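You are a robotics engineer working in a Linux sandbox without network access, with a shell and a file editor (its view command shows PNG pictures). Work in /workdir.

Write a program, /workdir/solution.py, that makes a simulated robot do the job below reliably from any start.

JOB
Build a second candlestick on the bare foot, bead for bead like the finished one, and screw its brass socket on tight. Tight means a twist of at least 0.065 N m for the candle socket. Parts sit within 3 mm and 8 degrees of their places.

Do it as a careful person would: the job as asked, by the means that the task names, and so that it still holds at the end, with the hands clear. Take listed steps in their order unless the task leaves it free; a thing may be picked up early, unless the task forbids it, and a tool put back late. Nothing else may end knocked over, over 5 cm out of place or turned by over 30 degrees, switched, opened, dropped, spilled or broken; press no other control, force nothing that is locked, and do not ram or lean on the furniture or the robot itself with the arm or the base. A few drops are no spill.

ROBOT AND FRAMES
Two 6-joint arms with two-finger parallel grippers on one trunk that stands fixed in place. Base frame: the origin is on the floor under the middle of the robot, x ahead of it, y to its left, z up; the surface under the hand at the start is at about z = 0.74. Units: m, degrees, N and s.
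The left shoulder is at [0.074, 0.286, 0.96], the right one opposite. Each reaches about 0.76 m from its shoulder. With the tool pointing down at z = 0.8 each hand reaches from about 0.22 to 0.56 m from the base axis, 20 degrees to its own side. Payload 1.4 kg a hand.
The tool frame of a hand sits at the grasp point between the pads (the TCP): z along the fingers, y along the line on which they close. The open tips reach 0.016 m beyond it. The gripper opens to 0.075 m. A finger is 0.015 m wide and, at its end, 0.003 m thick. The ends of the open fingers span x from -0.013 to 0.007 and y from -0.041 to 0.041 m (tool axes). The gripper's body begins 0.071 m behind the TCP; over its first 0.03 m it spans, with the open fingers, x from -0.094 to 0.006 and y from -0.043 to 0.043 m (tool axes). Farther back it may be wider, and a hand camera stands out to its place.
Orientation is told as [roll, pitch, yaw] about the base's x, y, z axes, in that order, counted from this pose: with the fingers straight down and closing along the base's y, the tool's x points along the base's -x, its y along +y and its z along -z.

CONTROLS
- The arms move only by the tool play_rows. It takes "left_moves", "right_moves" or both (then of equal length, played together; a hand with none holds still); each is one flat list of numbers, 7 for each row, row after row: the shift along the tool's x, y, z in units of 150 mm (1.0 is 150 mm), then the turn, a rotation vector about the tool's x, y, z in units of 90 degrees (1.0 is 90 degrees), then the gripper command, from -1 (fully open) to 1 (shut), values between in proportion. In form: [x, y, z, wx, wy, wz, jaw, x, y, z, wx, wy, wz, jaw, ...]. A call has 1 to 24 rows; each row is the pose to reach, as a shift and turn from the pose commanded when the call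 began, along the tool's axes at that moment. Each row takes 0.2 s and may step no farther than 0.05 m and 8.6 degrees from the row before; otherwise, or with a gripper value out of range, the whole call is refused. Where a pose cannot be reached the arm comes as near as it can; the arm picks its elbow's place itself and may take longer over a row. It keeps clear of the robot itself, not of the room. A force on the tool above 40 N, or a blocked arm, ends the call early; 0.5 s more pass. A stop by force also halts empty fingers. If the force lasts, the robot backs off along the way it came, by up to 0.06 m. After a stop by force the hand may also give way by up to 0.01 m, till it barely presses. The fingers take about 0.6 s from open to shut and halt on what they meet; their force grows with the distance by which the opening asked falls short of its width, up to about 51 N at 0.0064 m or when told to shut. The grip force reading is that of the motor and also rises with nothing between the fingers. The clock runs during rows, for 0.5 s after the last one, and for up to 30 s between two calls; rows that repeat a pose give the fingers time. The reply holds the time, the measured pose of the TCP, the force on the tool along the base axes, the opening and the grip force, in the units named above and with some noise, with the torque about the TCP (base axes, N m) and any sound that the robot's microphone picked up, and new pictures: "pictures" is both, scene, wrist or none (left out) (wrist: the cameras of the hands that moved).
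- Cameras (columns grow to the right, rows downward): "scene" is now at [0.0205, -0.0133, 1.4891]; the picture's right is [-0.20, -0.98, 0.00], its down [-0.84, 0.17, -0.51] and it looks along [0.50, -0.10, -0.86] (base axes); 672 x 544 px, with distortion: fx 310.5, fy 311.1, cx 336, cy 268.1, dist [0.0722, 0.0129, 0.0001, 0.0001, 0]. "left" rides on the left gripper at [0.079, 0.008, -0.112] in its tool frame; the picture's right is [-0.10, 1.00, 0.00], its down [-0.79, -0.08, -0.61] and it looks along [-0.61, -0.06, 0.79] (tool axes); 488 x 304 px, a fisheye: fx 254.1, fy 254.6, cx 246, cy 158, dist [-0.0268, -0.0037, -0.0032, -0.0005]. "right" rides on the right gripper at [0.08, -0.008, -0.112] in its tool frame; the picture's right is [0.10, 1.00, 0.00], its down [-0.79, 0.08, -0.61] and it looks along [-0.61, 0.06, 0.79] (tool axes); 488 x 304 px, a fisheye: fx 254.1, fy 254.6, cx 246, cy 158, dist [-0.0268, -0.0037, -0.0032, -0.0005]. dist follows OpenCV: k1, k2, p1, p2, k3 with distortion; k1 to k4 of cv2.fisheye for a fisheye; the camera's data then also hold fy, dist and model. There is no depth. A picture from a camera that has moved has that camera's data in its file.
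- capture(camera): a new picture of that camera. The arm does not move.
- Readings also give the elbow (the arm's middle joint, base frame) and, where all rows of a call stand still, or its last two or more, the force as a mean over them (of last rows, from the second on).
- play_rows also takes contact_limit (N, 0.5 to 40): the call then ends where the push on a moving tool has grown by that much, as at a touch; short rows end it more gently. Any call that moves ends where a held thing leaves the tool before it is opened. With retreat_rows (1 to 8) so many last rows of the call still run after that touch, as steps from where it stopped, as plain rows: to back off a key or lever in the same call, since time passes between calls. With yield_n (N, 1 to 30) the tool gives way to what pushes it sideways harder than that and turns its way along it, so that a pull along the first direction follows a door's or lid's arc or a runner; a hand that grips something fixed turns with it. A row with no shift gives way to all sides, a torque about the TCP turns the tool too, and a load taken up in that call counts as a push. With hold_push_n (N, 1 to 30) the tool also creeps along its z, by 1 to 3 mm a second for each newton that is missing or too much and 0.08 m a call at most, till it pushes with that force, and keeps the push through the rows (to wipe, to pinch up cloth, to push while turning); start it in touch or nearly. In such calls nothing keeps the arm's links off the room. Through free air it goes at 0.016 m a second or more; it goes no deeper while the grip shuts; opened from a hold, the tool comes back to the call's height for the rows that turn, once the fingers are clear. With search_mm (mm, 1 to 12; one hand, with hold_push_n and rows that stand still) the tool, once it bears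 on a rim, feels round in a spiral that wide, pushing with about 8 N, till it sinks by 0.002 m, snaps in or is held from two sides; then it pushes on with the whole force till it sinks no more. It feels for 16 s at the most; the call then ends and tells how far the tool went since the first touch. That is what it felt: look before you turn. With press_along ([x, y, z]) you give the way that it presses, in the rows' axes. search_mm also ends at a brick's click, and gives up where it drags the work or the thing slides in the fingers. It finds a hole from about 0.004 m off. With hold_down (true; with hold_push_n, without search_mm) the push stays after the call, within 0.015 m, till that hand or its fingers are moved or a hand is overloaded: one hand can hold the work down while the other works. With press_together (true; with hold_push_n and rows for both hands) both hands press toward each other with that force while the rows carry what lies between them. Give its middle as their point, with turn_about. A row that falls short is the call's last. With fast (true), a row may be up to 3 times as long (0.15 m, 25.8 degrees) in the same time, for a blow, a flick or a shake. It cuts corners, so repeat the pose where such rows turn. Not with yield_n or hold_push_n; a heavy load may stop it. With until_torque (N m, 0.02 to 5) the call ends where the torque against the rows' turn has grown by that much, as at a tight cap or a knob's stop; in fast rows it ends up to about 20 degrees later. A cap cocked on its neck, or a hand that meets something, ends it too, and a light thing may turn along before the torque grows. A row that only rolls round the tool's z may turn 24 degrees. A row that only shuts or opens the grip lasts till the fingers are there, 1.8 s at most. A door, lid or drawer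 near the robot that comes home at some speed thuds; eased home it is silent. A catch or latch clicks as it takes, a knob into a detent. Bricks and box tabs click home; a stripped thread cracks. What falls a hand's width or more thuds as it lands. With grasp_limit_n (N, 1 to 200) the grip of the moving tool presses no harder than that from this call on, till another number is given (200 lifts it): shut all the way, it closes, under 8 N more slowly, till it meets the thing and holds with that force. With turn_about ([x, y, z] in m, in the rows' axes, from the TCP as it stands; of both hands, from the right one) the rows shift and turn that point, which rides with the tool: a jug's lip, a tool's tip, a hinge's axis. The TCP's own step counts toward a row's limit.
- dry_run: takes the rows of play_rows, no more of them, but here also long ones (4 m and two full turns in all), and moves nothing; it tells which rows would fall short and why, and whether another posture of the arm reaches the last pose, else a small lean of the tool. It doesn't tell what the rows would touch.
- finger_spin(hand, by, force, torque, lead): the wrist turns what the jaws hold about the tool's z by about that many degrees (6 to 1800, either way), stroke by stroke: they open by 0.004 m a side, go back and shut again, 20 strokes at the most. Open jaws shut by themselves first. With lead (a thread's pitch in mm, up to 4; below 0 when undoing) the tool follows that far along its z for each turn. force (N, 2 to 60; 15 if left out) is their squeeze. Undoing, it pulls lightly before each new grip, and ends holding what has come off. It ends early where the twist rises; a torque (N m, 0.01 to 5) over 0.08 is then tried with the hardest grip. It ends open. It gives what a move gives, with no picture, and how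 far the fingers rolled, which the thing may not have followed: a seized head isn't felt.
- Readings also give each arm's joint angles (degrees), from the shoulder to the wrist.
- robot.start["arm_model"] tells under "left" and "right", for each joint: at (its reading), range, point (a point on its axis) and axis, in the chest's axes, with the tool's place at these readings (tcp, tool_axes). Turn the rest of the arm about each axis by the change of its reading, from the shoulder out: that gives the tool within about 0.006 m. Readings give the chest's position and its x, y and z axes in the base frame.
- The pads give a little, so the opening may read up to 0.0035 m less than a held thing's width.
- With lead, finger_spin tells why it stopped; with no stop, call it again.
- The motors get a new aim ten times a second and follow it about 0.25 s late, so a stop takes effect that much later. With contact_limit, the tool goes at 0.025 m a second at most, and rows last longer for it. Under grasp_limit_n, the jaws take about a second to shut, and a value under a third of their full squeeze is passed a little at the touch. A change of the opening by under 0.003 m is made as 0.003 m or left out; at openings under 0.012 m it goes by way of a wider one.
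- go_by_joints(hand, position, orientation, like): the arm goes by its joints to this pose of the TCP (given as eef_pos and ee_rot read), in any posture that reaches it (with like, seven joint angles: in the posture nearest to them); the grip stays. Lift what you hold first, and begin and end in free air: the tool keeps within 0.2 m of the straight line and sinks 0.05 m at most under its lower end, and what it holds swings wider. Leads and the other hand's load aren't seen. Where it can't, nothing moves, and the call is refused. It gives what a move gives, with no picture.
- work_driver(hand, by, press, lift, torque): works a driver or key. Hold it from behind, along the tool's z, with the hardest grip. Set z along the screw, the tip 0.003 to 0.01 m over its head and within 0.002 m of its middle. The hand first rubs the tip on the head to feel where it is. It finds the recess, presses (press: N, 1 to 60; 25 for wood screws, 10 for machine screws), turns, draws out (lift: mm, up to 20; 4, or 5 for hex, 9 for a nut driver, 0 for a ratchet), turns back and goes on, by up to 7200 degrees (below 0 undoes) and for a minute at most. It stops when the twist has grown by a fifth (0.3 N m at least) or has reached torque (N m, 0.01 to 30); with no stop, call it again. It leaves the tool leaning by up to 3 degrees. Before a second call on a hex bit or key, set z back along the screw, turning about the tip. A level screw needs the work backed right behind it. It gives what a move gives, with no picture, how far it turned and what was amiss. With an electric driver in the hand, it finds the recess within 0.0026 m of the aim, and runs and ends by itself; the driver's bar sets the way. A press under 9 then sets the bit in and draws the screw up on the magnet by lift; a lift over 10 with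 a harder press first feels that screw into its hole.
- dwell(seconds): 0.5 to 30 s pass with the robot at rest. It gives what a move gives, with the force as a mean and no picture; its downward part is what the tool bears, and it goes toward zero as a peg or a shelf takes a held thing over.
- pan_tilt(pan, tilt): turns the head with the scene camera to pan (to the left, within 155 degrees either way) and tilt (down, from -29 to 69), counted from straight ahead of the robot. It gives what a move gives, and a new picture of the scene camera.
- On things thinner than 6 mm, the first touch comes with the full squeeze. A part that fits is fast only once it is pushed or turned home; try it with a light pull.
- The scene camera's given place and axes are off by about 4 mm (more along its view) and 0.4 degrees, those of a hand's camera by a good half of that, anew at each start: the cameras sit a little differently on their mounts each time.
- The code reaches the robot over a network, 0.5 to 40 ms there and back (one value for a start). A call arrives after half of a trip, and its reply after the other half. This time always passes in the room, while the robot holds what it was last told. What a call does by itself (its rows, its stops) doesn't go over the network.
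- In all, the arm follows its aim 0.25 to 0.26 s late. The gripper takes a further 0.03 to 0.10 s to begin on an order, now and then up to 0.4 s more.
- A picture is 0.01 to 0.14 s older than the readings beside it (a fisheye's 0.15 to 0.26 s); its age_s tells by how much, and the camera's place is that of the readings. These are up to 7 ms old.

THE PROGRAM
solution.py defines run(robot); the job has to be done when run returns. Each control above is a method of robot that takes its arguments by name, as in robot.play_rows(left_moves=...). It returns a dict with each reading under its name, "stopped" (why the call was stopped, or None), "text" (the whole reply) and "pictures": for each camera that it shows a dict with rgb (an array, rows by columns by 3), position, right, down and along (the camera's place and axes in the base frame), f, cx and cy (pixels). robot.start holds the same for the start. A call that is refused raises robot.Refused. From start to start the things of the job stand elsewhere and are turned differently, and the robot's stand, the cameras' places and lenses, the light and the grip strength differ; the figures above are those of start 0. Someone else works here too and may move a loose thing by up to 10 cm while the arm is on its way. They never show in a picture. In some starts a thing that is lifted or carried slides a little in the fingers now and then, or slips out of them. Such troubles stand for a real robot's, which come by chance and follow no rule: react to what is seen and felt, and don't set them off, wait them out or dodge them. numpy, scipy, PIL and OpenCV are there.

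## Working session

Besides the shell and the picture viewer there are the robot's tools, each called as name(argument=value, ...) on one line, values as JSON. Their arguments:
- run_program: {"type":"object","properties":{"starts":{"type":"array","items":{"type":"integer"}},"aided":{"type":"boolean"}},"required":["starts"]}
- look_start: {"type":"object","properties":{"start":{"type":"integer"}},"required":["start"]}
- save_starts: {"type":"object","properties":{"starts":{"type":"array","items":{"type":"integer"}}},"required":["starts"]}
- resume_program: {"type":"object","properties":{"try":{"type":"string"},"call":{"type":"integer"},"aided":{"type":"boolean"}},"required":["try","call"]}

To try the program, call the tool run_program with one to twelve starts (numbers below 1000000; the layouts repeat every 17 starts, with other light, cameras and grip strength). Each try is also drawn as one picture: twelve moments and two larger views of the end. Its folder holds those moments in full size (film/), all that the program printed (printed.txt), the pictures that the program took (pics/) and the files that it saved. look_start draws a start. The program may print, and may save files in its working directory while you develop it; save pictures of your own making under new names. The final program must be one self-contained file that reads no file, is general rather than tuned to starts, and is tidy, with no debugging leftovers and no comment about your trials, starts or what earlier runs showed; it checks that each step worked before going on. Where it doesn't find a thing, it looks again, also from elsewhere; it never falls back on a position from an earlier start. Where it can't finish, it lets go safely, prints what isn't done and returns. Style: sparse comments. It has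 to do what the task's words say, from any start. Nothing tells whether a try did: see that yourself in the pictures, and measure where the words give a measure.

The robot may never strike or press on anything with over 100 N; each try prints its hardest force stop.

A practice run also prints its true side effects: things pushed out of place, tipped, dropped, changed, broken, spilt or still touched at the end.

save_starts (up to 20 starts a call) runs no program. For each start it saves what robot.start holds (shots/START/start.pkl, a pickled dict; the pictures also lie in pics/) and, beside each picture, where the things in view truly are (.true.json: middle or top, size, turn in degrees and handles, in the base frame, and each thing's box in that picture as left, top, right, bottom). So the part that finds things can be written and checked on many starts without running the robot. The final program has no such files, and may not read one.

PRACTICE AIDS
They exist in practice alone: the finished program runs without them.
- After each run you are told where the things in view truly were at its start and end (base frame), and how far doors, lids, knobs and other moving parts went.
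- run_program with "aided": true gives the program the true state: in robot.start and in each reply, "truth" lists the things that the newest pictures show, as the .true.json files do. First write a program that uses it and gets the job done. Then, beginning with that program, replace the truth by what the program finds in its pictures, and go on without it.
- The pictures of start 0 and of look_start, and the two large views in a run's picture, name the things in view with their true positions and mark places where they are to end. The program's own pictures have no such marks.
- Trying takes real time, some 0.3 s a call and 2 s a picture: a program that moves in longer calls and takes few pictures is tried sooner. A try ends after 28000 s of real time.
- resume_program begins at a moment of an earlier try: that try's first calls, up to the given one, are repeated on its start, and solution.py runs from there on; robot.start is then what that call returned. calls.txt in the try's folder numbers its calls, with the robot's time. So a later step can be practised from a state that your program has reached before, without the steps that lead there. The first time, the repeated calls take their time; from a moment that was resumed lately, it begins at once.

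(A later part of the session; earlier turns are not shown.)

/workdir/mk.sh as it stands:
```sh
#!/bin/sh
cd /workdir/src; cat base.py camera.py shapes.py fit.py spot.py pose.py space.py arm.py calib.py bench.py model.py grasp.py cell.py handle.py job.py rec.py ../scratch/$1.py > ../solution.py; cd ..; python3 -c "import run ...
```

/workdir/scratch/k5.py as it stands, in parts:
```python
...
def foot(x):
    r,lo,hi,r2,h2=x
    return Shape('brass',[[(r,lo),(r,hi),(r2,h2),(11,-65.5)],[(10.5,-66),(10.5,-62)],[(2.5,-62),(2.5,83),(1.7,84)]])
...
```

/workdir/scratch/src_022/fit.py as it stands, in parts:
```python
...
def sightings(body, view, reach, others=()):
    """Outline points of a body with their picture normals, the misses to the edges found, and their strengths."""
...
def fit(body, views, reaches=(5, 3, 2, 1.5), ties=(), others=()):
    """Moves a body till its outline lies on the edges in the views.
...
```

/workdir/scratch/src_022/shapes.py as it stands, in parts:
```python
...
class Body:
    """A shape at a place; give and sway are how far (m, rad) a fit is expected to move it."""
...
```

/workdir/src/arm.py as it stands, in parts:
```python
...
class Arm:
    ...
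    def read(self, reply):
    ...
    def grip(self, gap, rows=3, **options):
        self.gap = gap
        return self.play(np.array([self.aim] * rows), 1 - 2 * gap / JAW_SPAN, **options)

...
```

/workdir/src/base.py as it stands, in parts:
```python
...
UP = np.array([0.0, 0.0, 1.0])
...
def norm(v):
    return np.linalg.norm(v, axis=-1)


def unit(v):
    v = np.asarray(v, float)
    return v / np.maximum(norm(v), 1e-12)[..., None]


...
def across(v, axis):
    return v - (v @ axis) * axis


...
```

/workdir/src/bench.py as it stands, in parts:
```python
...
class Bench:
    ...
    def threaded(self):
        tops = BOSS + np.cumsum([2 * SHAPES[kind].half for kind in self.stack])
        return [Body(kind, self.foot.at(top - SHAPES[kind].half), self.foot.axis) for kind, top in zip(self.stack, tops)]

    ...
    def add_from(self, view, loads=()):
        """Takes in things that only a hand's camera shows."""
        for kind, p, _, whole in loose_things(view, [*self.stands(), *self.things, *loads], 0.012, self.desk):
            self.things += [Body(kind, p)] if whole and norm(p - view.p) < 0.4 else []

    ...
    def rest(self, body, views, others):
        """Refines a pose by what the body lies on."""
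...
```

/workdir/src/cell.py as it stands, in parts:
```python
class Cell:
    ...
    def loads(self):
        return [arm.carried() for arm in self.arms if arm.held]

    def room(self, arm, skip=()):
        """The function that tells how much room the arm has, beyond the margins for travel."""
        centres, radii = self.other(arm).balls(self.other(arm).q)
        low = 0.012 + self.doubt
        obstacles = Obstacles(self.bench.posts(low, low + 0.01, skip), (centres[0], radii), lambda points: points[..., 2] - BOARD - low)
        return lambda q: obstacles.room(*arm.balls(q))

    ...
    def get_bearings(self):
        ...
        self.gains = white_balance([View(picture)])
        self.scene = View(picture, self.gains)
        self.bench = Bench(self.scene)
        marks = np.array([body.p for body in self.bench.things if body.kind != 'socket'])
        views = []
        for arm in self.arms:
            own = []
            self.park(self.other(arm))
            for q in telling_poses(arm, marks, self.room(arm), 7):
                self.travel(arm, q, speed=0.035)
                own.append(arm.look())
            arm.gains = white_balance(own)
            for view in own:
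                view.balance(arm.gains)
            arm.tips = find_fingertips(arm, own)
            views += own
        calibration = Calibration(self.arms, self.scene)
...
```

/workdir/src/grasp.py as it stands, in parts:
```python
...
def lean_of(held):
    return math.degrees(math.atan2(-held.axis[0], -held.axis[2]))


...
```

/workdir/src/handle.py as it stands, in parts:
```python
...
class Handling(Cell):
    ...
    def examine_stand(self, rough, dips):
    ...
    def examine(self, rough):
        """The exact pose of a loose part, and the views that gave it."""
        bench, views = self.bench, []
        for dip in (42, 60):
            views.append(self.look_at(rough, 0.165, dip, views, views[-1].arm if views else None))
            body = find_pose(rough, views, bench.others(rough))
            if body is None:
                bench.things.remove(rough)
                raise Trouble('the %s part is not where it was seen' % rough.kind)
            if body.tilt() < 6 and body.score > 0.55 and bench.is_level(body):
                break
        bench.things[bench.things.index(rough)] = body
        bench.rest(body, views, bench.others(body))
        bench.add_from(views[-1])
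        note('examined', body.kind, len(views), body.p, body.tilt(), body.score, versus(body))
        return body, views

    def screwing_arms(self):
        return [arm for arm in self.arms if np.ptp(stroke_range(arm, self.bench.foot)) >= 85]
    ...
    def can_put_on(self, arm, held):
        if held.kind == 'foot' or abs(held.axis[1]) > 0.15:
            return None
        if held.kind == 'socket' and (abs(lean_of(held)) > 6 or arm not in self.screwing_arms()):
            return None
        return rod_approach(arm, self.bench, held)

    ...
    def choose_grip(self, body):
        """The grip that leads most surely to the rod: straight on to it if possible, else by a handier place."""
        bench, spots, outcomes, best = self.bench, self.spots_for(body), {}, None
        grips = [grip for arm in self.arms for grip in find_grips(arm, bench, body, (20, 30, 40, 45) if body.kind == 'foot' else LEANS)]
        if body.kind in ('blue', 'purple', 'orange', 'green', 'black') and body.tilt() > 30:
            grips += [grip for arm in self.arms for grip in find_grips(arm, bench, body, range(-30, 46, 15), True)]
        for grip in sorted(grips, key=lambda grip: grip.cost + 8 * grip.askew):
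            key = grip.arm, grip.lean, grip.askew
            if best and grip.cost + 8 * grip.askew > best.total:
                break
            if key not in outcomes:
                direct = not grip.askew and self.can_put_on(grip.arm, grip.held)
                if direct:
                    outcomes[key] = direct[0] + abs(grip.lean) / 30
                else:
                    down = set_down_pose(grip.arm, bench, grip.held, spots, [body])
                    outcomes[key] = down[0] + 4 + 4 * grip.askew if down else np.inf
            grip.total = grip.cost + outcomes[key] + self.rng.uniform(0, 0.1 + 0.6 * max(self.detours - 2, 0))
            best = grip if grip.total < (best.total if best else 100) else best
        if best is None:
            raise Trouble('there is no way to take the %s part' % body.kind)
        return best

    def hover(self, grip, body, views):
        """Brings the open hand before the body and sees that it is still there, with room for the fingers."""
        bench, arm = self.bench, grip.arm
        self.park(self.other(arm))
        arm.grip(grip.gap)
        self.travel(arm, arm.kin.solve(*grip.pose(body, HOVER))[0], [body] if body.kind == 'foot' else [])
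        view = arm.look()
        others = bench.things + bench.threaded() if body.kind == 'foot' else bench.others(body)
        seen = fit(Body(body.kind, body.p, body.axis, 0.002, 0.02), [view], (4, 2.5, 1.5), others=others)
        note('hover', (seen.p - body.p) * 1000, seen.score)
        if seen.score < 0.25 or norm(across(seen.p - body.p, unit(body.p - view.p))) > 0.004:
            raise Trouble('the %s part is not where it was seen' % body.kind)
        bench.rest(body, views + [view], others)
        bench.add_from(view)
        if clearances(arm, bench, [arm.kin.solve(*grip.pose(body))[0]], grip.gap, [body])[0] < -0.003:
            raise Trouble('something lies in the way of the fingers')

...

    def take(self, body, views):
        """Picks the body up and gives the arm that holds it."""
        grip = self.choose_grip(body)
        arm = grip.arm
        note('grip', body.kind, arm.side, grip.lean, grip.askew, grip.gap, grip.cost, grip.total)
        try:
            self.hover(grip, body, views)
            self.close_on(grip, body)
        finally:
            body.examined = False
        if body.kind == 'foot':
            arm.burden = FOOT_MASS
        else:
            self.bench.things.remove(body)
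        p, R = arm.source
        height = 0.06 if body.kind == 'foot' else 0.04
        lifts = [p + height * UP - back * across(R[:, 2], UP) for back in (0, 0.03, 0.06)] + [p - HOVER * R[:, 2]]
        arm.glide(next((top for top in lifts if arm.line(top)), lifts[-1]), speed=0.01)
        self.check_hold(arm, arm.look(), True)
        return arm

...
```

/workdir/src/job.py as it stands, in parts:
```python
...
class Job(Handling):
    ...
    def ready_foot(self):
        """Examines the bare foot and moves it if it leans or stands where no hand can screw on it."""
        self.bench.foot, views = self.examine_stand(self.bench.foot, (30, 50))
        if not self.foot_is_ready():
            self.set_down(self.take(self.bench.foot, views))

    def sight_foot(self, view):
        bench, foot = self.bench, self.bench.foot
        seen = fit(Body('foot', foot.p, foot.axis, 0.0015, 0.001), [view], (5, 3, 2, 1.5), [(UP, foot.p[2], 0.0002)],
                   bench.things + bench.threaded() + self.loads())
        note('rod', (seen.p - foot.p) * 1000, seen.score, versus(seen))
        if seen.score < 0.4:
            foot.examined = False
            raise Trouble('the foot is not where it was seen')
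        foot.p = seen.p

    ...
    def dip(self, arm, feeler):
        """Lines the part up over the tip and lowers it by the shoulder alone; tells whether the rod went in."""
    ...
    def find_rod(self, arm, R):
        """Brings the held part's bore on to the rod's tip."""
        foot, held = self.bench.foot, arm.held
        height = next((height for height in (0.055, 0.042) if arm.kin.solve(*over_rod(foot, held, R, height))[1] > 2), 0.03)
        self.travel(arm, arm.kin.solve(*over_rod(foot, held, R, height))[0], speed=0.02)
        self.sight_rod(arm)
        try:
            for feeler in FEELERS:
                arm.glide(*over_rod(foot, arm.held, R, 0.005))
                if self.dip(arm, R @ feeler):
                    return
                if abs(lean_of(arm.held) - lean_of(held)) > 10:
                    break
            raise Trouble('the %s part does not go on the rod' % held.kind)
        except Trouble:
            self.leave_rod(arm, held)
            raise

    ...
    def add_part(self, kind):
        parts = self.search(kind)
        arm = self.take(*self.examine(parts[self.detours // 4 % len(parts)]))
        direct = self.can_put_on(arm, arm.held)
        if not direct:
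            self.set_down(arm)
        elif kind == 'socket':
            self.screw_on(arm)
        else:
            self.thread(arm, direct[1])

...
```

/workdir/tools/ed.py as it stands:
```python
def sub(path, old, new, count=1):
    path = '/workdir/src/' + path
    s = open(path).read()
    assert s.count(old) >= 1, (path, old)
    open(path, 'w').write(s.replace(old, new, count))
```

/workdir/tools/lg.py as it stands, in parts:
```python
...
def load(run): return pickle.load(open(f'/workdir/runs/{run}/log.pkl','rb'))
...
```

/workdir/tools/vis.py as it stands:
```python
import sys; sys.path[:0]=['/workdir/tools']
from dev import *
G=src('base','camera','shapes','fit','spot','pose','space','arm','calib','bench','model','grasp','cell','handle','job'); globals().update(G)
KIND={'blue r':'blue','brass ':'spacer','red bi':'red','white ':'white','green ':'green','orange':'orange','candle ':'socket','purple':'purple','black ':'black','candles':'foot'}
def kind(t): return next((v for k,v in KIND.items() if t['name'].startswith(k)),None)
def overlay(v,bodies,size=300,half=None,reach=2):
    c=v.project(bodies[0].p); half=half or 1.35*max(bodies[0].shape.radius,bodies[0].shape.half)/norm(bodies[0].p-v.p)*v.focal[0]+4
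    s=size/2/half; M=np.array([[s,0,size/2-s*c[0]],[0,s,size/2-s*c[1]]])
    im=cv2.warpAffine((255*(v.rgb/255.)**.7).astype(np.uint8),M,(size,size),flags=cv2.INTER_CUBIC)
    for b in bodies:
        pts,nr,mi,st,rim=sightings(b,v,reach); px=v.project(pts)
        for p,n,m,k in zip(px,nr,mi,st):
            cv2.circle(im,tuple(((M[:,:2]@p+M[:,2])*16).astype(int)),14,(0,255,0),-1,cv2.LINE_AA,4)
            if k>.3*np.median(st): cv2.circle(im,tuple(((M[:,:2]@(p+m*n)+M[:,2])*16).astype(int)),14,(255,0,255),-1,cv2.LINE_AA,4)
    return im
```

View /workdir/scratch/m.png

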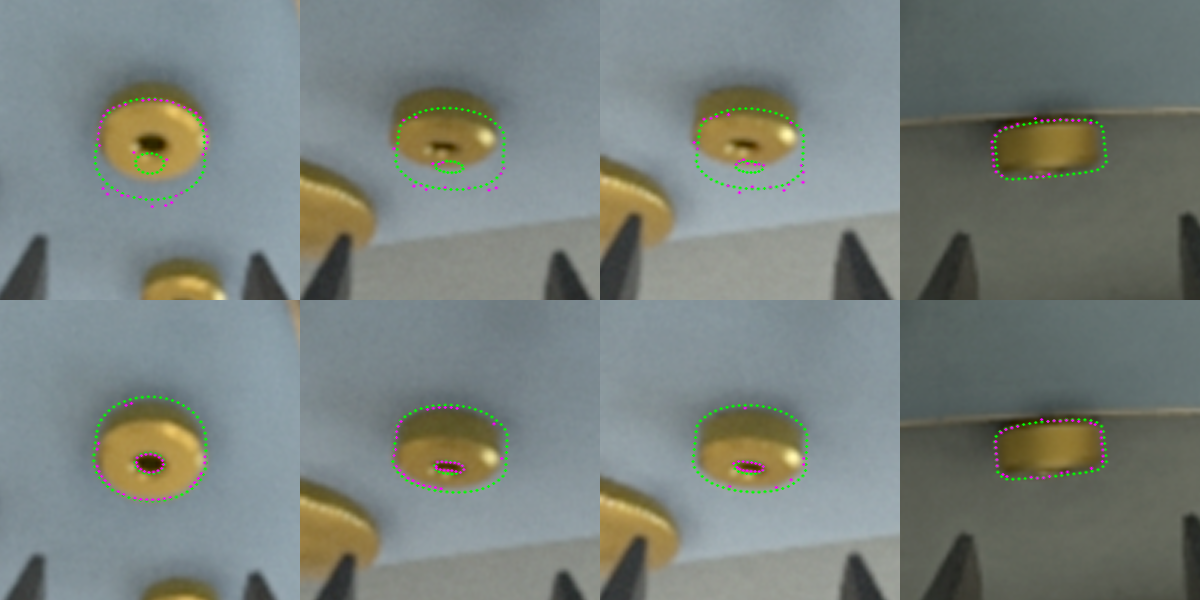

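```bash
cd /workdir && grep -h calibration runs/02[1-4]*/notes.txt; cat tools/truecal.py; python3 tools/truecal.py 024_start0 024_start3 024_start4 024_start5 2>&1 | cut -c1-200
```

```text
[38 87s] calibration 0.4118 [33, 29]
[41 96s] calibration 0.3191 [23, 28]
[39 92s] calibration 0.4325 [36, 29]
[41 96s] calibration 0.4567 [33, 34]
[41 94s] calibration 0.5319 [30, 25]
[38 91s] calibration 0.4039 [35, 14]
[40 93s] calibration 0.4423 [29, 30]
# arm errors fitted to the true places in all hand pictures of an aided try
import sys,os; sys.path.insert(0,'/workdir/tools')
from snap import *
from moves import setup, views_of
def true_sights(V):
    out=[]
    for v in V:
        T=[t for t in v.truth or [] if kind(t)]
        fin=[Body('stack',np.array(t['centre'])-[0,0,.014]) for t in v.truth or [] if t['name'].startswith('finished')]
        B=[(Body(kind(t),t['centre']),t) for t in T]
        for b,t in B:
            if t['tilt'] not in (0,180) or b.kind=='socket' or (b.kind!='foot' and b.p[2]>.767) or norm(b.p-v.p)>.36 or (b.p-v.p)@v.R[:,2]<.1: continue
            if b.kind!='foot' and any(o.kind=='foot' and norm((o.p-b.p)[:2])<.01 for o,_ in B): continue
            if b.kind=='foot' and b.p[2]>.835: continue
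            if b.kind!='foot': b.p[2]=min((TABLE,BOARD),key=lambda z:abs(z+b.shape.half-b.p[2]))+b.shape.half
            s=fit(Body(b.kind,b.p,UP,.006,.001),[v],(10,7,4,2.5,1.5),others=fin+[o for o,_ in B if o is not b])
            if s.score>.55 and len(sightings(s,v,1.5)[0])>.6*len(s.outline(v)[0]):
                h=-.079*(b.kind=='foot'); out.append((v,b.at(h),unit((s.at(h)-v.p)@v.R)))
    return out
def truecal(run):
    path='/workdir/scratch/tc_%s.pkl'%run
    L=load(run); arms,D=setup(L)
    if os.path.exists(path): return pickle.load(open(path,'rb')),L,arms
    V=views_of(L,arms); res=[]
    for a in arms:
        own=[v for v in V if v.arm is a]; e0=a.errors.copy(); tips=find_fingertips(a,own[:7])
        for it in range(2):
            S=true_sights([a.place(v) for v in own]); q=np.array([s[0].q for s in S]); P=np.array([s[1] for s in S]); W=np.array([s[2] for s in S])
            def f(x):
                a.set_errors(ARM_USUAL+x*ARM_DOUBT); p,R=a.camera(q)
                return np.concatenate([(unit(((P-p)[:,None]@R)[:,0])-W)[:,:2].ravel()/.002,(a.lens.lens((FINGERTIPS-a.eye)@a.eye_axes)-tips).ravel()/.2,x])
            r=least_squares(f,(a.errors-ARM_USUAL)/ARM_DOUBT,loss='soft_l1',f_scale=1.5); f(r.x)
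        res.append((a.errors.copy(),len(S),np.median(np.abs(r.fun[:2*len(S)]))*.002*254)); a.set_errors(e0)
    pickle.dump(res,open(path,'wb')); return res,L,arms
def probe(arm):
    Q=[]
    for x in (.27,.35,.43,.51):
        for y in np.arange(-.3,.31,.1):
            for lean in (0,25):
                for dy in (-50,0,50):
                    p=np.array([x,y,.762]); q,m=arm.plain.solve(p,tool_axes(arm.plain.bearing(p)+dy,lean))
                    if m>3: Q.append(q)
    return np.array(Q)
def compare(arm,e,true):
    Q=probe(arm); out=[]
    for err in (e,true): arm.set_errors(err); out.append(arm.kin.pose(Q)+(arm.eye.copy(),))
    arm.set_errors(e); d=(out[0][0]-out[1][0])*1000; t=np.degrees(rotvec(out[0][1]@out[1][1].transpose(0,2,1)))
    return 'z %+.1f±%.1f xy %s ±%.1f tilt %.1f'%(d[:,2].mean(),d[:,2].std(),d[:,:2].mean(0).round(1),norm(d[:,:2].std(0)),norm(t[:,:2]).mean())
if __name__=='__main__':
    for run in sys.argv[1:]:
        res,L,arms=truecal(run)
        for a,(e,n,px) in zip(arms,res): print(run,a.side[0],n,'%.2fpx'%px,compare(a,a.errors,e),'eye',(a.errors-e)[12:15].round(1))
024_start0 l 97 0.23px z +0.1±0.3 xy [-1.8 -0.5] ±0.5 tilt 0.1 eye [-0.3 -0.3 -0.1]
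024_start0 r 69 0.18px z -0.2±0.0 xy [-2.2 -0.7] ±0.3 tilt 0.0 eye [0.  0.2 0. ]
024_start3 l 35 0.20px z -0.3±0.2 xy [-1.8  2. ] ±0.6 tilt 0.1 eye [-0.5  0.2  0.5]
024_start3 r 115 0.21px z +0.2±0.5 xy [-2.2  1.3] ±0.8 tilt 0.2 eye [0.  0.2 0.2]
024_start4 l 117 0.33px z -0.9±0.4 xy [-3.9  3.7] ±1.6 tilt 0.1 eye [0.3 0.3 0.1]
024_start4 r 126 0.24px z -0.8±1.7 xy [-3.4  1.4] ±2.0 tilt 0.3 eye [ 0.2  0.5 -0.7]
024_start5 l 68 0.29px z -0.2±0.4 xy [-0.6  3. ] ±0.5 tilt 0.4 eye [-0.1 -0.5 -0.2]
024_start5 r 159 0.24px z +0.1±0.2 xy [-0.3  2.4] ±0.8 tilt 0.1 eye [ 0.3  0.2 -0.4]
```

```bash
cd /workdir && for r in runs/023* runs/024*; do grep -E '\] (rod|stand) ' $r/notes.txt | awk -v r=$r '{l=$0; sub(/ vs .*/,"",l); n=split(l,a," "); if (a[n]<0.55) print r, $0}' | cut -c6-120; done; cat tools/dips.py | head -40
```

```text
023_start1 [76 176s] stand [ 0.309 -0.279  0.826] 2.404 0.0782 
023_start2 [319 755s] rod [-0.5  1.2 -0. ] 0.4907 vs [-1.8  4.1 -0.2] t0
023_start2 [323 763s] rod [0. 0. 0.] 0.0 vs [-2.   4.4 -0.2] t0
023_start2 [572 1381s] rod [ 2.  -1.5 -0. ] 0.3677 vs [-0.2  0.6  0.1] t0
024_start4 [45 108s] stand [0.51  0.235 0.835] 1.4098 0.5158 
024_start4 [196 479s] rod [1.6 0.6 0. ] 0.0418 vs [0.1 5.2 0.2] t0
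024_start5 [468 981s] rod [0. 0. 0.] 0.0 vs [-1.6  1.3 -0.2] t0
import re,sys,glob,numpy as np
def vecs(l): return [np.array(x.split(),float) for x in re.findall(r'\[([-\d. e]+)\]',l.split('s]',1)[1])]
rows=[]
for pat in sys.argv[1:]:
  for f in sorted(glob.glob('/workdir/runs/%s/notes.txt'%pat)):
    n=0
    for l in open(f):
        w=l.split()
        if len(w)<4: continue
        if w[2]=='grip': kind,side,lean=w[3],w[4][0],w[5]
        if w[2]=='miss': last=vecs(l); n+=1
        if w[2]=='dipped':
            v=vecs(l)
            if len(v)==2 and len(last)==2: rows.append((f.split('/')[-2],w[0][1:],kind,side,int(lean),n,last[0],last[1],v[0],v[1]))
            n=0
ok=lambda r:r[9][2]>(2.5 if r[2]=='socket' else 5)
R=[r for r in rows if abs(r[4])<=30]
print(len(R),'dips',sum(map(ok,R)),'ok; sightings',np.bincount([r[5] for r in R]))
for lo,hi in((0,.5),(.5,1.2),(1.2,1.7),(1.7,2.3),(2.3,9)):
    s=[r for r in R if lo<=np.hypot(*r[7][:2])<hi]; print(lo,hi,len(s),sum(map(ok,s)))
E=np.array([r[6]-r[7] for r in R]); print('error',E.mean(0).round(2),E.std(0).round(2))
for r in R:
    if not ok(r) or abs(r[8][2]-r[9][2])>2.5: print(*r)
```

```bash
cd /workdir && sed -n '/^\[572/,+6p' runs/023_start2/notes.txt | cut -c1-120; sed -n '/^\[465/,+8p' runs/024_start5/notes.txt | cut -c1-120; cat > scratch/h3.py <<'EOF'
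import sys; sys.path.insert(0,'/workdir/tools')
from snap import *
L=load('023_start2')
ims=[]
for i in (572,319,323):
    r=L[i-1][2]
    for s,p in (r.get('pictures') or {}).items(): ims.append(np.array(p['rgb']))
L=load('024_start5'); r=L[467][2]
for s,p in (r.get('pictures') or {}).items(): ims.append(np.array(p['rgb']))
cv2.imwrite('scratch/m.png',np.vstack([np.hstack(ims[:2]),np.hstack(ims[2:4])])[...,::-1])
EOF
python3 scratch/h3.py
```

```text
[572 1381s] rod [ 2.  -1.5 -0. ] 0.3677 vs [-0.2  0.6  0.1] t0
[572 1381s] TROUBLE the foot is not where it was seen 
[581 1402s] stand [ 0.365 -0.249  0.822] 1.138 0.7637 vs [ 0.   1.4 -2. ] t0
[585 1411s] rod [-0.6 -1.1 -0. ] 0.8509 vs [-0.5  0.6 -0. ] t0
[585 1411s] shown [0.643 0.727 0.625 1.    0.75  0.909 0.864 0.974]
[585 1411s] gap -0.7665 dz 93 yaw 358 t0 foot [0.365, -0.25] -66
```

View /workdir/scratch/m.png

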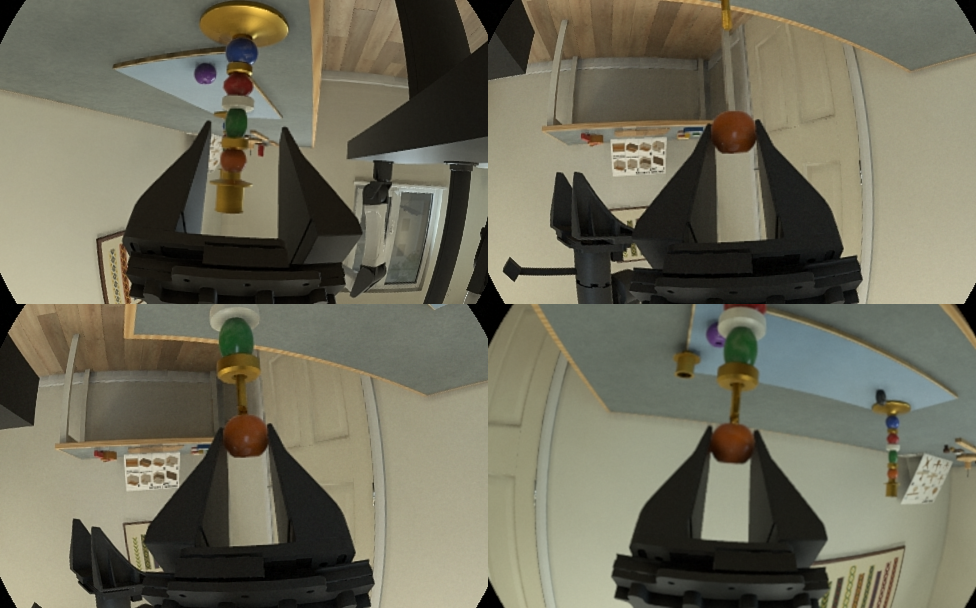

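```bash
cd /workdir && cat > scratch/ed1.py <<'EOF'
import sys; sys.path.insert(0,'tools')
from ed import sub
s=open('src/fit.py').read().rstrip('\n')
s+='''


def refit(body, view, others, sway):
    """Finds a body again in one view, close to its known pose or, if that fits clearly better, a little farther off."""
    near, far = (fit(Body(body.kind, body.p, body.axis, give, sway), [view], reaches, [(UP, body.p[2], lift)], others)
                 for give, lift, reaches in ((0.0018, 0.0003, (5, 3, 2, 1.5)), (0.006, 0.002, (12, 8, 5, 2.5, 1.5))))
    return far if far.score > near.score + 0.15 else near
'''
open('src/fit.py','w').write(s)
sub('handle.py','''        seen = fit(Body(body.kind, body.p, body.axis, 0.002, 0.02), [view], (4, 2.5, 1.5), others=others)
''','''        seen = refit(body, view, others, 0.02)
''')
sub('handle.py','''        if seen.score < 0.25 or norm(across(seen.p - body.p, unit(body.p - view.p))) > 0.004:
''','''        if seen.score < 0.25 or norm(seen.p - body.p) > 0.014:
''')
sub('handle.py','''        bench.rest(body, views + [view], others)
        bench.add_from(view)
''','''        body.p = seen.p
        bench.add_from(view)
''')
sub('handle.py','def hover(self, grip, body, views):','def hover(self, grip, body):')
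sub('handle.py','self.hover(grip, body, views)','self.hover(grip, body)')
sub('handle.py','def take(self, body, views):','def take(self, body):')
sub('handle.py','''        """The exact pose of a loose part, and the views that gave it."""''','''        """The exact pose of a loose part."""''')
sub('handle.py','''        return body, views

    def screwing_arms''','''        return body

    def screwing_arms''')
sub('handle.py','''        if held.kind == 'foot' or abs(held.axis[1]) > 0.15:''','''        if held.kind == 'foot' or abs(held.axis[1]) > 0.15 or not -35 < lean_of(held) < 26:''')
sub('handle.py','direct[0] + abs(grip.lean) / 30','direct[0] + abs(grip.lean) / 20')
sub('job.py','''        self.bench.foot, views = self.examine_stand(self.bench.foot, (30, 50))''','''        self.bench.foot = self.examine_stand(self.bench.foot, (30, 50))[0]''')
sub('job.py','self.take(self.bench.foot, views)','self.take(self.bench.foot)')
sub('job.py','self.take(*self.examine(','self.take(self.examine(')
sub('job.py','''        seen = fit(Body('foot', foot.p, foot.axis, 0.0015, 0.001), [view], (5, 3, 2, 1.5), [(UP, foot.p[2], 0.0002)],
                   bench.things + bench.threaded() + self.loads())
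''','''        others = bench.things + bench.threaded() + self.loads()
        if len(sightings(foot, view, 2, others)[0]) < 12:
            return
        seen = refit(foot, view, others, 0.001)
''')
sub('job.py','if self.dip(arm, R @ feeler):','if self.dip(arm, R @ feeler * [1, 1, 0]):')
sub('cell.py','self.room(arm), 7)','self.room(arm), 9)')
EOF
python3 scratch/ed1.py && ./mk.sh e14
```

```text
(no output)
```

run_program(starts=[0,3,4,6,7,8], aided=true)

```text
start 0: the program ran to its end; ended at 1260 s after 517 calls; force stops 0; side effects: none; picture: runs/025_start0/film.png
truly, at the start (base frame, m): candlestick foot middle [0.493, -0.074, 0.834], turned -90.0 degrees; blue round bead middle [0.481, -0.306, 0.764], turned -47.0 degrees; brass spacer bead middle [0.407, -0.035, 0.755], turned 4.0 degrees; red bicone bead middle [0.258, -0.185, 0.752], turned -60.0 degrees; white disc bead middle [0.364, 0.111, 0.756], turned -81.0 degrees; green barrel bead middle [0.299, -0.063, 0.754], turned -167.0 degrees; brass spacer bead middle [0.345, 0.057, 0.755], turned -96.0 degrees; orange round bead middle [0.346, -0.114, 0.761], turned 62.0 degrees; candle socket middle [0.533, -0.222, 0.761], turned 115.0 degrees; finished candlestick middle [0.477, 0.092, 0.848], turned -92.0 degrees; purple round bead middle [0.349, -0.306, 0.764], turned -92.0 degrees; black barrel bead middle [0.422, 0.004, 0.764], turned -92.0 degrees; blue project board middle [0.418, -0.096, 0.745], turned -92.0 degrees
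truly, at the end (base frame, m): candlestick foot middle [0.26, 0.162, 0.824], turned -68.0 degrees; blue round bead middle [0.26, 0.162, 0.776], turned 3.0 degrees; brass spacer bead middle [0.259, 0.162, 0.87], turned 54.0 degrees; red bicone bead middle [0.26, 0.162, 0.813], turned -154.0 degrees; white disc bead middle [0.26, 0.163, 0.831], turned -51.0 degrees; green barrel bead middle [0.26, 0.162, 0.851], turned 123.0 degrees; brass spacer bead middle [0.26, 0.162, 0.795], turned -107.0 degrees; orange round bead middle [0.259, 0.162, 0.887], turned -25.0 degrees; candle socket middle [0.26, 0.162, 0.917], turned -135.0 degrees; purple round bead middle [0.349, -0.306, 0.764], turned -92.0 degrees
The candlestick is built and its socket is tight.

start 3: the program ran to its end; ended at 1582 s after 651 calls; force stops 0; side effects: none; picture: runs/025_start3/film.png
truly, at the start (base frame, m): candlestick foot middle [0.461, -0.05, 0.834], turned 165.0 degrees; blue round bead middle [0.233, -0.268, 0.757], turned -100.0 degrees; brass spacer bead middle [0.368, -0.059, 0.755], turned -177.0 degrees; red bicone bead middle [0.465, -0.197, 0.762], turned -150.0 degrees; white disc bead middle [0.255, 0.069, 0.754], turned -178.0 degrees; green barrel bead middle [0.483, -0.138, 0.754], turned 37.0 degrees; brass spacer bead middle [0.252, -0.175, 0.751], turned 41.0 degrees; orange round bead middle [0.228, 0.166, 0.753], turned 152.0 degrees; candle socket middle [0.291, -0.058, 0.769], turned -152.0 degrees; finished candlestick middle [0.417, 0.137, 0.848], turned -90.0 degrees; black barrel bead middle [0.365, 0.047, 0.764], turned -90.0 degrees; purple round bead middle [0.305, -0.265, 0.764], turned -90.0 degrees; blue project board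 middle [0.365, -0.053, 0.745], turned -90.0 degrees
truly, at the end (base frame, m): candlestick foot middle [0.353, -0.164, 0.834], turned 162.0 degrees; blue round bead middle [0.353, -0.164, 0.786], turned 17.0 degrees; brass spacer bead middle [0.353, -0.164, 0.805], turned 172.0 degrees; red bicone bead middle [0.353, -0.164, 0.823], turned -138.0 degrees; white disc bead middle [0.352, -0.165, 0.841], turned -177.0 degrees; green barrel bead middle [0.352, -0.164, 0.861], turned 54.0 degrees; brass spacer bead middle [0.354, -0.165, 0.88], turned -158.0 degrees; orange round bead middle [0.352, -0.164, 0.897], turned 169.0 degrees; candle socket middle [0.353, -0.164, 0.927], turned -109.0 degrees; purple round bead middle [0.305, -0.265, 0.764], turned -90.0 degrees
The candlestick is built and its socket is tight.

start 4: the program ran to its end; ended at 1428 s after 585 calls; force stops 0; side effects: none; picture: runs/025_start4/film.png
truly, at the start (base frame, m): candlestick foot middle [0.504, 0.038, 0.834], turned -90.0 degrees; blue round bead middle [0.518, -0.079, 0.764], turned 4.0 degrees; brass spacer bead middle [0.405, 0.139, 0.755], turned -90.0 degrees; red bicone bead middle [0.551, 0.125, 0.762], turned -78.0 degrees; white disc bead middle [0.353, 0.252, 0.753], turned -29.0 degrees; green barrel bead middle [0.386, -0.011, 0.764], turned 38.0 degrees; brass spacer bead middle [0.421, 0.205, 0.755], turned 85.0 degrees; orange round bead middle [0.346, 0.106, 0.751], turned 103.0 degrees; candle socket middle [0.522, -0.2, 0.769], turned -104.0 degrees; finished candlestick middle [0.517, 0.228, 0.848], turned -90.0 degrees; purple round bead middle [0.404, -0.173, 0.764], turned -90.0 degrees; black barrel bead middle [0.465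, 0.139, 0.764], turned -90.0 degrees; blue project board middle [0.464, 0.039, 0.745], turned -90.0 degrees
truly, at the end (base frame, m): candlestick foot middle [0.327, -0.264, 0.824], turned -125.0 degrees; blue round bead middle [0.327, -0.265, 0.776], turned -96.0 degrees; brass spacer bead middle [0.327, -0.265, 0.795], turned -136.0 degrees; red bicone bead middle [0.328, -0.265, 0.813], turned -155.0 degrees; white disc bead middle [0.327, -0.263, 0.831], turned -42.0 degrees; green barrel bead middle [0.327, -0.264, 0.851], turned -10.0 degrees; brass spacer bead middle [0.327, -0.264, 0.87], turned 84.0 degrees; orange round bead middle [0.327, -0.264, 0.887], turned 110.0 degrees; candle socket middle [0.327, -0.264, 0.917], turned 116.0 degrees; purple round bead middle [0.404, -0.173, 0.764], turned -90.0 degrees; finished candlestick middle [0.517, 0.228, 0.848], turned -90.0 degrees
The candlestick is built and its socket is tight.

start 6: the program ran to its end; ended at 1517 s after 617 calls; force stops 0; side effects: none; picture: runs/025_start6/film.png
truly, at the start (base frame, m): candlestick foot middle [0.561, -0.064, 0.834], turned 95.0 degrees; blue round bead middle [0.413, -0.17, 0.764], turned -142.0 degrees; brass spacer bead middle [0.574, 0.015, 0.755], turned 172.0 degrees; red bicone bead middle [0.391, -0.11, 0.752], turned 171.0 degrees; white disc bead middle [0.441, 0.171, 0.754], turned -105.0 degrees; green barrel bead middle [0.475, -0.044, 0.764], turned 128.0 degrees; brass spacer bead middle [0.424, 0.028, 0.755], turned -6.0 degrees; orange round bead middle [0.58, -0.294, 0.761], turned 178.0 degrees; candle socket middle [0.527, -0.199, 0.769], turned 27.0 degrees; finished candlestick middle [0.557, 0.109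, 0.848], turned -89.0 degrees; blue project board middle [0.51, -0.082, 0.745], turned -89.0 degrees; black barrel bead middle [0.507, 0.018, 0.764], turned -89.0 degrees; purple round bead middle [0.455, -0.295, 0.764], turned -89.0 degrees
truly, at the end (base frame, m): candlestick foot middle [0.352, 0.238, 0.824], turned 75.0 degrees; blue round bead middle [0.351, 0.238, 0.776], turned -112.0 degrees; brass spacer bead middle [0.352, 0.238, 0.87], turned 152.0 degrees; red bicone bead middle [0.352, 0.238, 0.813], turned 154.0 degrees; white disc bead middle [0.352, 0.238, 0.831], turned -69.0 degrees; green barrel bead middle [0.352, 0.237, 0.851], turned 12.0 degrees; brass spacer bead middle [0.352, 0.238, 0.795], turned -14.0 degrees; orange round bead middle [0.351, 0.238, 0.887], turned -132.0 degrees; candle socket middle [0.352, 0.238, 0.917], turned 110.0 degrees; purple round bead middle [0.455, -0.295, 0.764], turned -89.0 degrees
The candlestick is built and its socket is tight.

start 7: the program ran to its end; ended at 1249 s after 526 calls; force stops 0; side effects: none; picture: runs/025_start7/film.png
truly, at the start (base frame, m): candlestick foot middle [0.427, 0.003, 0.834], turned -169.0 degrees; blue round bead middle [0.293, -0.223, 0.754], turned 106.0 degrees; brass spacer bead middle [0.299, 0.081, 0.755], turned -31.0 degrees; red bicone bead middle [0.423, -0.219, 0.762], turned 158.0 degrees; white disc bead middle [0.298, 0.231, 0.756], turned -157.0 degrees; green barrel bead middle [0.341, 0.156, 0.764], turned -174.0 degrees; brass spacer bead middle [0.295, -0.035, 0.751], turned -122.0 degrees; orange round bead middle [0.372, -0.115, 0.761], turned 176.0 degrees; candle socket middle [0.533, -0.139, 0.76], turned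 109.0 degrees; purple round bead middle [0.36, -0.216, 0.764], turned -87.0 degrees; finished candlestick middle [0.448, 0.192, 0.848], turned -87.0 degrees; black barrel bead middle [0.402, 0.099, 0.764], turned -87.0 degrees; blue project board middle [0.408, -0.001, 0.745], turned -87.0 degrees
truly, at the end (base frame, m): candlestick foot middle [0.253, -0.368, 0.824], turned 143.0 degrees; blue round bead middle [0.254, -0.368, 0.776], turned 81.0 degrees; brass spacer bead middle [0.253, -0.369, 0.87], turned -112.0 degrees; red bicone bead middle [0.253, -0.368, 0.813], turned 124.0 degrees; white disc bead middle [0.252, -0.367, 0.831], turned 54.0 degrees; green barrel bead middle [0.252, -0.368, 0.851], turned -5.0 degrees; brass spacer bead middle [0.253, -0.369, 0.795], turned -53.0 degrees; orange round bead middle [0.253, -0.368, 0.887], turned 123.0 degrees; candle socket middle [0.253, -0.368, 0.917], turned 118.0 degrees; purple round bead middle [0.36, -0.216, 0.764], turned -87.0 degrees; finished candlestick middle [0.448, 0.192, 0.848], turned -87.0 degrees
The candlestick is built and its socket is tight.

start 8: the program ran to its end; ended at 1381 s after 581 calls; force stops 0; side effects: none; picture: runs/025_start8/film.png
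truly, at the start (base frame, m): candlestick foot middle [0.545, 0.097, 0.831], turned 130.0 degrees; blue round bead middle [0.344, 0.101, 0.764], turned 108.0 degrees; brass spacer bead middle [0.416, -0.095, 0.755], turned 175.0 degrees; red bicone bead middle [0.419, 0.059, 0.762], turned 0.0 degrees; white disc bead middle [0.354, 0.017, 0.756], turned -126.0 degrees; green barrel bead middle [0.397, -0.158, 0.764], turned 6.0 degrees; brass spacer bead middle [0.469, -0.209, 0.752], turned -155.0 degrees; orange round bead middle [0.26, -0.101, 0.751], turned -11.0 degrees; candle socket middle [0.515, -0.036, 0.769], turned -58.0 degrees; purple round bead middle [0.355, -0.165, 0.764], turned -90.0 degrees; black barrel bead middle [0.415, 0.147, 0.764], turned -90.0 degrees; blue project board middle [0.415, 0.047, 0.745], turned -90.0 degrees; finished candlestick middle [0.467, 0.237, 0.848], turned -90.0 degrees
truly, at the end (base frame, m): candlestick foot middle [0.311, -0.269, 0.824], turned 94.0 degrees; blue round bead middle [0.311, -0.269, 0.776], turned -3.0 degrees; brass spacer bead middle [0.31, -0.27, 0.795], turned 150.0 degrees; red bicone bead middle [0.312, -0.27, 0.813], turned 49.0 degrees; white disc bead middle [0.311, -0.269, 0.831], turned -180.0 degrees; green barrel bead middle [0.311, -0.27, 0.851], turned -11.0 degrees; brass spacer bead middle [0.311, -0.269, 0.87], turned 146.0 degrees; orange round bead middle [0.311, -0.27, 0.887], turned -64.0 degrees; candle socket middle [0.311, -0.269, 0.917], turned 71.0 degrees; finished candlestick middle [0.467, 0.237, 0.848], turned -90.0 degrees; purple round bead middle [0.355, -0.165, 0.764], turned -90.0 degrees
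Not done: the socket is not tight, and still to go on are socket.
```

```bash
cd /workdir; grep -c . runs/025*/notes.txt; grep -E 'TROUBLE|calibration|gap' runs/025*/notes.txt | cut -c6-170
```

```text
runs/025_start0/notes.txt:183
runs/025_start3/notes.txt:236
runs/025_start4/notes.txt:217
runs/025_start6/notes.txt:231
runs/025_start7/notes.txt:191
runs/025_start8/notes.txt:211
025_start0/notes.txt:[50 116s] calibration 0.5074 [46, 47]
025_start0/notes.txt:[518 1254s] gap -0.3617 dz 93 yaw 293 t0 foot [0.26, 0.162] -68
025_start3/notes.txt:[48 107s] calibration 0.5563 [39, 41]
025_start3/notes.txt:[163 360s] TROUBLE there is no way to take the spacer part 
025_start3/notes.txt:[173 393s] TROUBLE there is no way to take the spacer part 
025_start3/notes.txt:[181 417s] TROUBLE there is no way to take the spacer part 
025_start3/notes.txt:[189 443s] TROUBLE there is no way to take the spacer part 
025_start3/notes.txt:[337 781s] TROUBLE the right arm was stopped: out of reach 
025_start3/notes.txt:[346 807s] TROUBLE there is no way to take the spacer part 
025_start3/notes.txt:[354 830s] TROUBLE there is no way to take the spacer part 
025_start3/notes.txt:[651 1576s] gap -0.0999 dz 93 yaw 89 t0 foot [0.353, -0.164] 162
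025_start4/notes.txt:[48 120s] calibration 0.5247 [39, 37]
025_start4/notes.txt:[361 856s] TROUBLE the right arm was stopped: stopped in row 12 (right hand): the held thing left the tool; the commanded pose is now the measur
025_start4/notes.txt:[586 1423s] gap -0.8718 dz 93 yaw 241 t0 foot [0.327, -0.264] -125
025_start6/notes.txt:[48 109s] calibration 0.4892 [39, 43]
025_start6/notes.txt:[287 670s] TROUBLE the spacer part is not to be seen 
025_start6/notes.txt:[421 982s] TROUBLE the left arm was stopped: stopped in row 10 (left hand): the held thing left the tool; the commanded pose is now the measured
025_start6/notes.txt:[618 1512s] gap -0.7007 dz 93 yaw 35 t0 foot [0.352, 0.238] 75
025_start7/notes.txt:[51 123s] calibration 0.7324 [45, 46]
025_start7/notes.txt:[89 216s] TROUBLE a foot is not where it was seen 
025_start7/notes.txt:[527 1245s] gap -1.408 dz 93 yaw 335 t0 foot [0.253, -0.368] 143
025_start8/notes.txt:[48 110s] calibration 0.5021 [40, 48]
025_start8/notes.txt:[315 723s] TROUBLE the fingers missed the socket part 
025_start8/notes.txt:[529 1251s] TROUBLE the socket part is not on the rod 
025_start8/notes.txt:[535 1264s] TROUBLE the socket part is not where it was seen 
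025_start8/notes.txt:[540 1277s] TROUBLE the socket part is not where it was seen 
025_start8/notes.txt:[544 1288s] TROUBLE the socket part is not where it was seen 
025_start8/notes.txt:[548 1297s] TROUBLE the socket part is not where it was seen 
025_start8/notes.txt:[553 1308s] TROUBLE the socket part is not where it was seen 
025_start8/notes.txt:[557 1318s] TROUBLE the socket part is not where it was seen 
025_start8/notes.txt:[561 1328s] TROUBLE the socket part is not where it was seen 
025_start8/notes.txt:[565 1337s] TROUBLE the socket part is not where it was seen 
025_start8/notes.txt:[569 1345s] TROUBLE the socket part is not where it was seen 
025_start8/notes.txt:[573 1355s] TROUBLE the socket part is not where it was seen 
025_start8/notes.txt:[578 1366s] TROUBLE the socket part is not where it was seen 
025_start8/notes.txt:[582 1377s] TROUBLE the socket part is not where it was seen 
```

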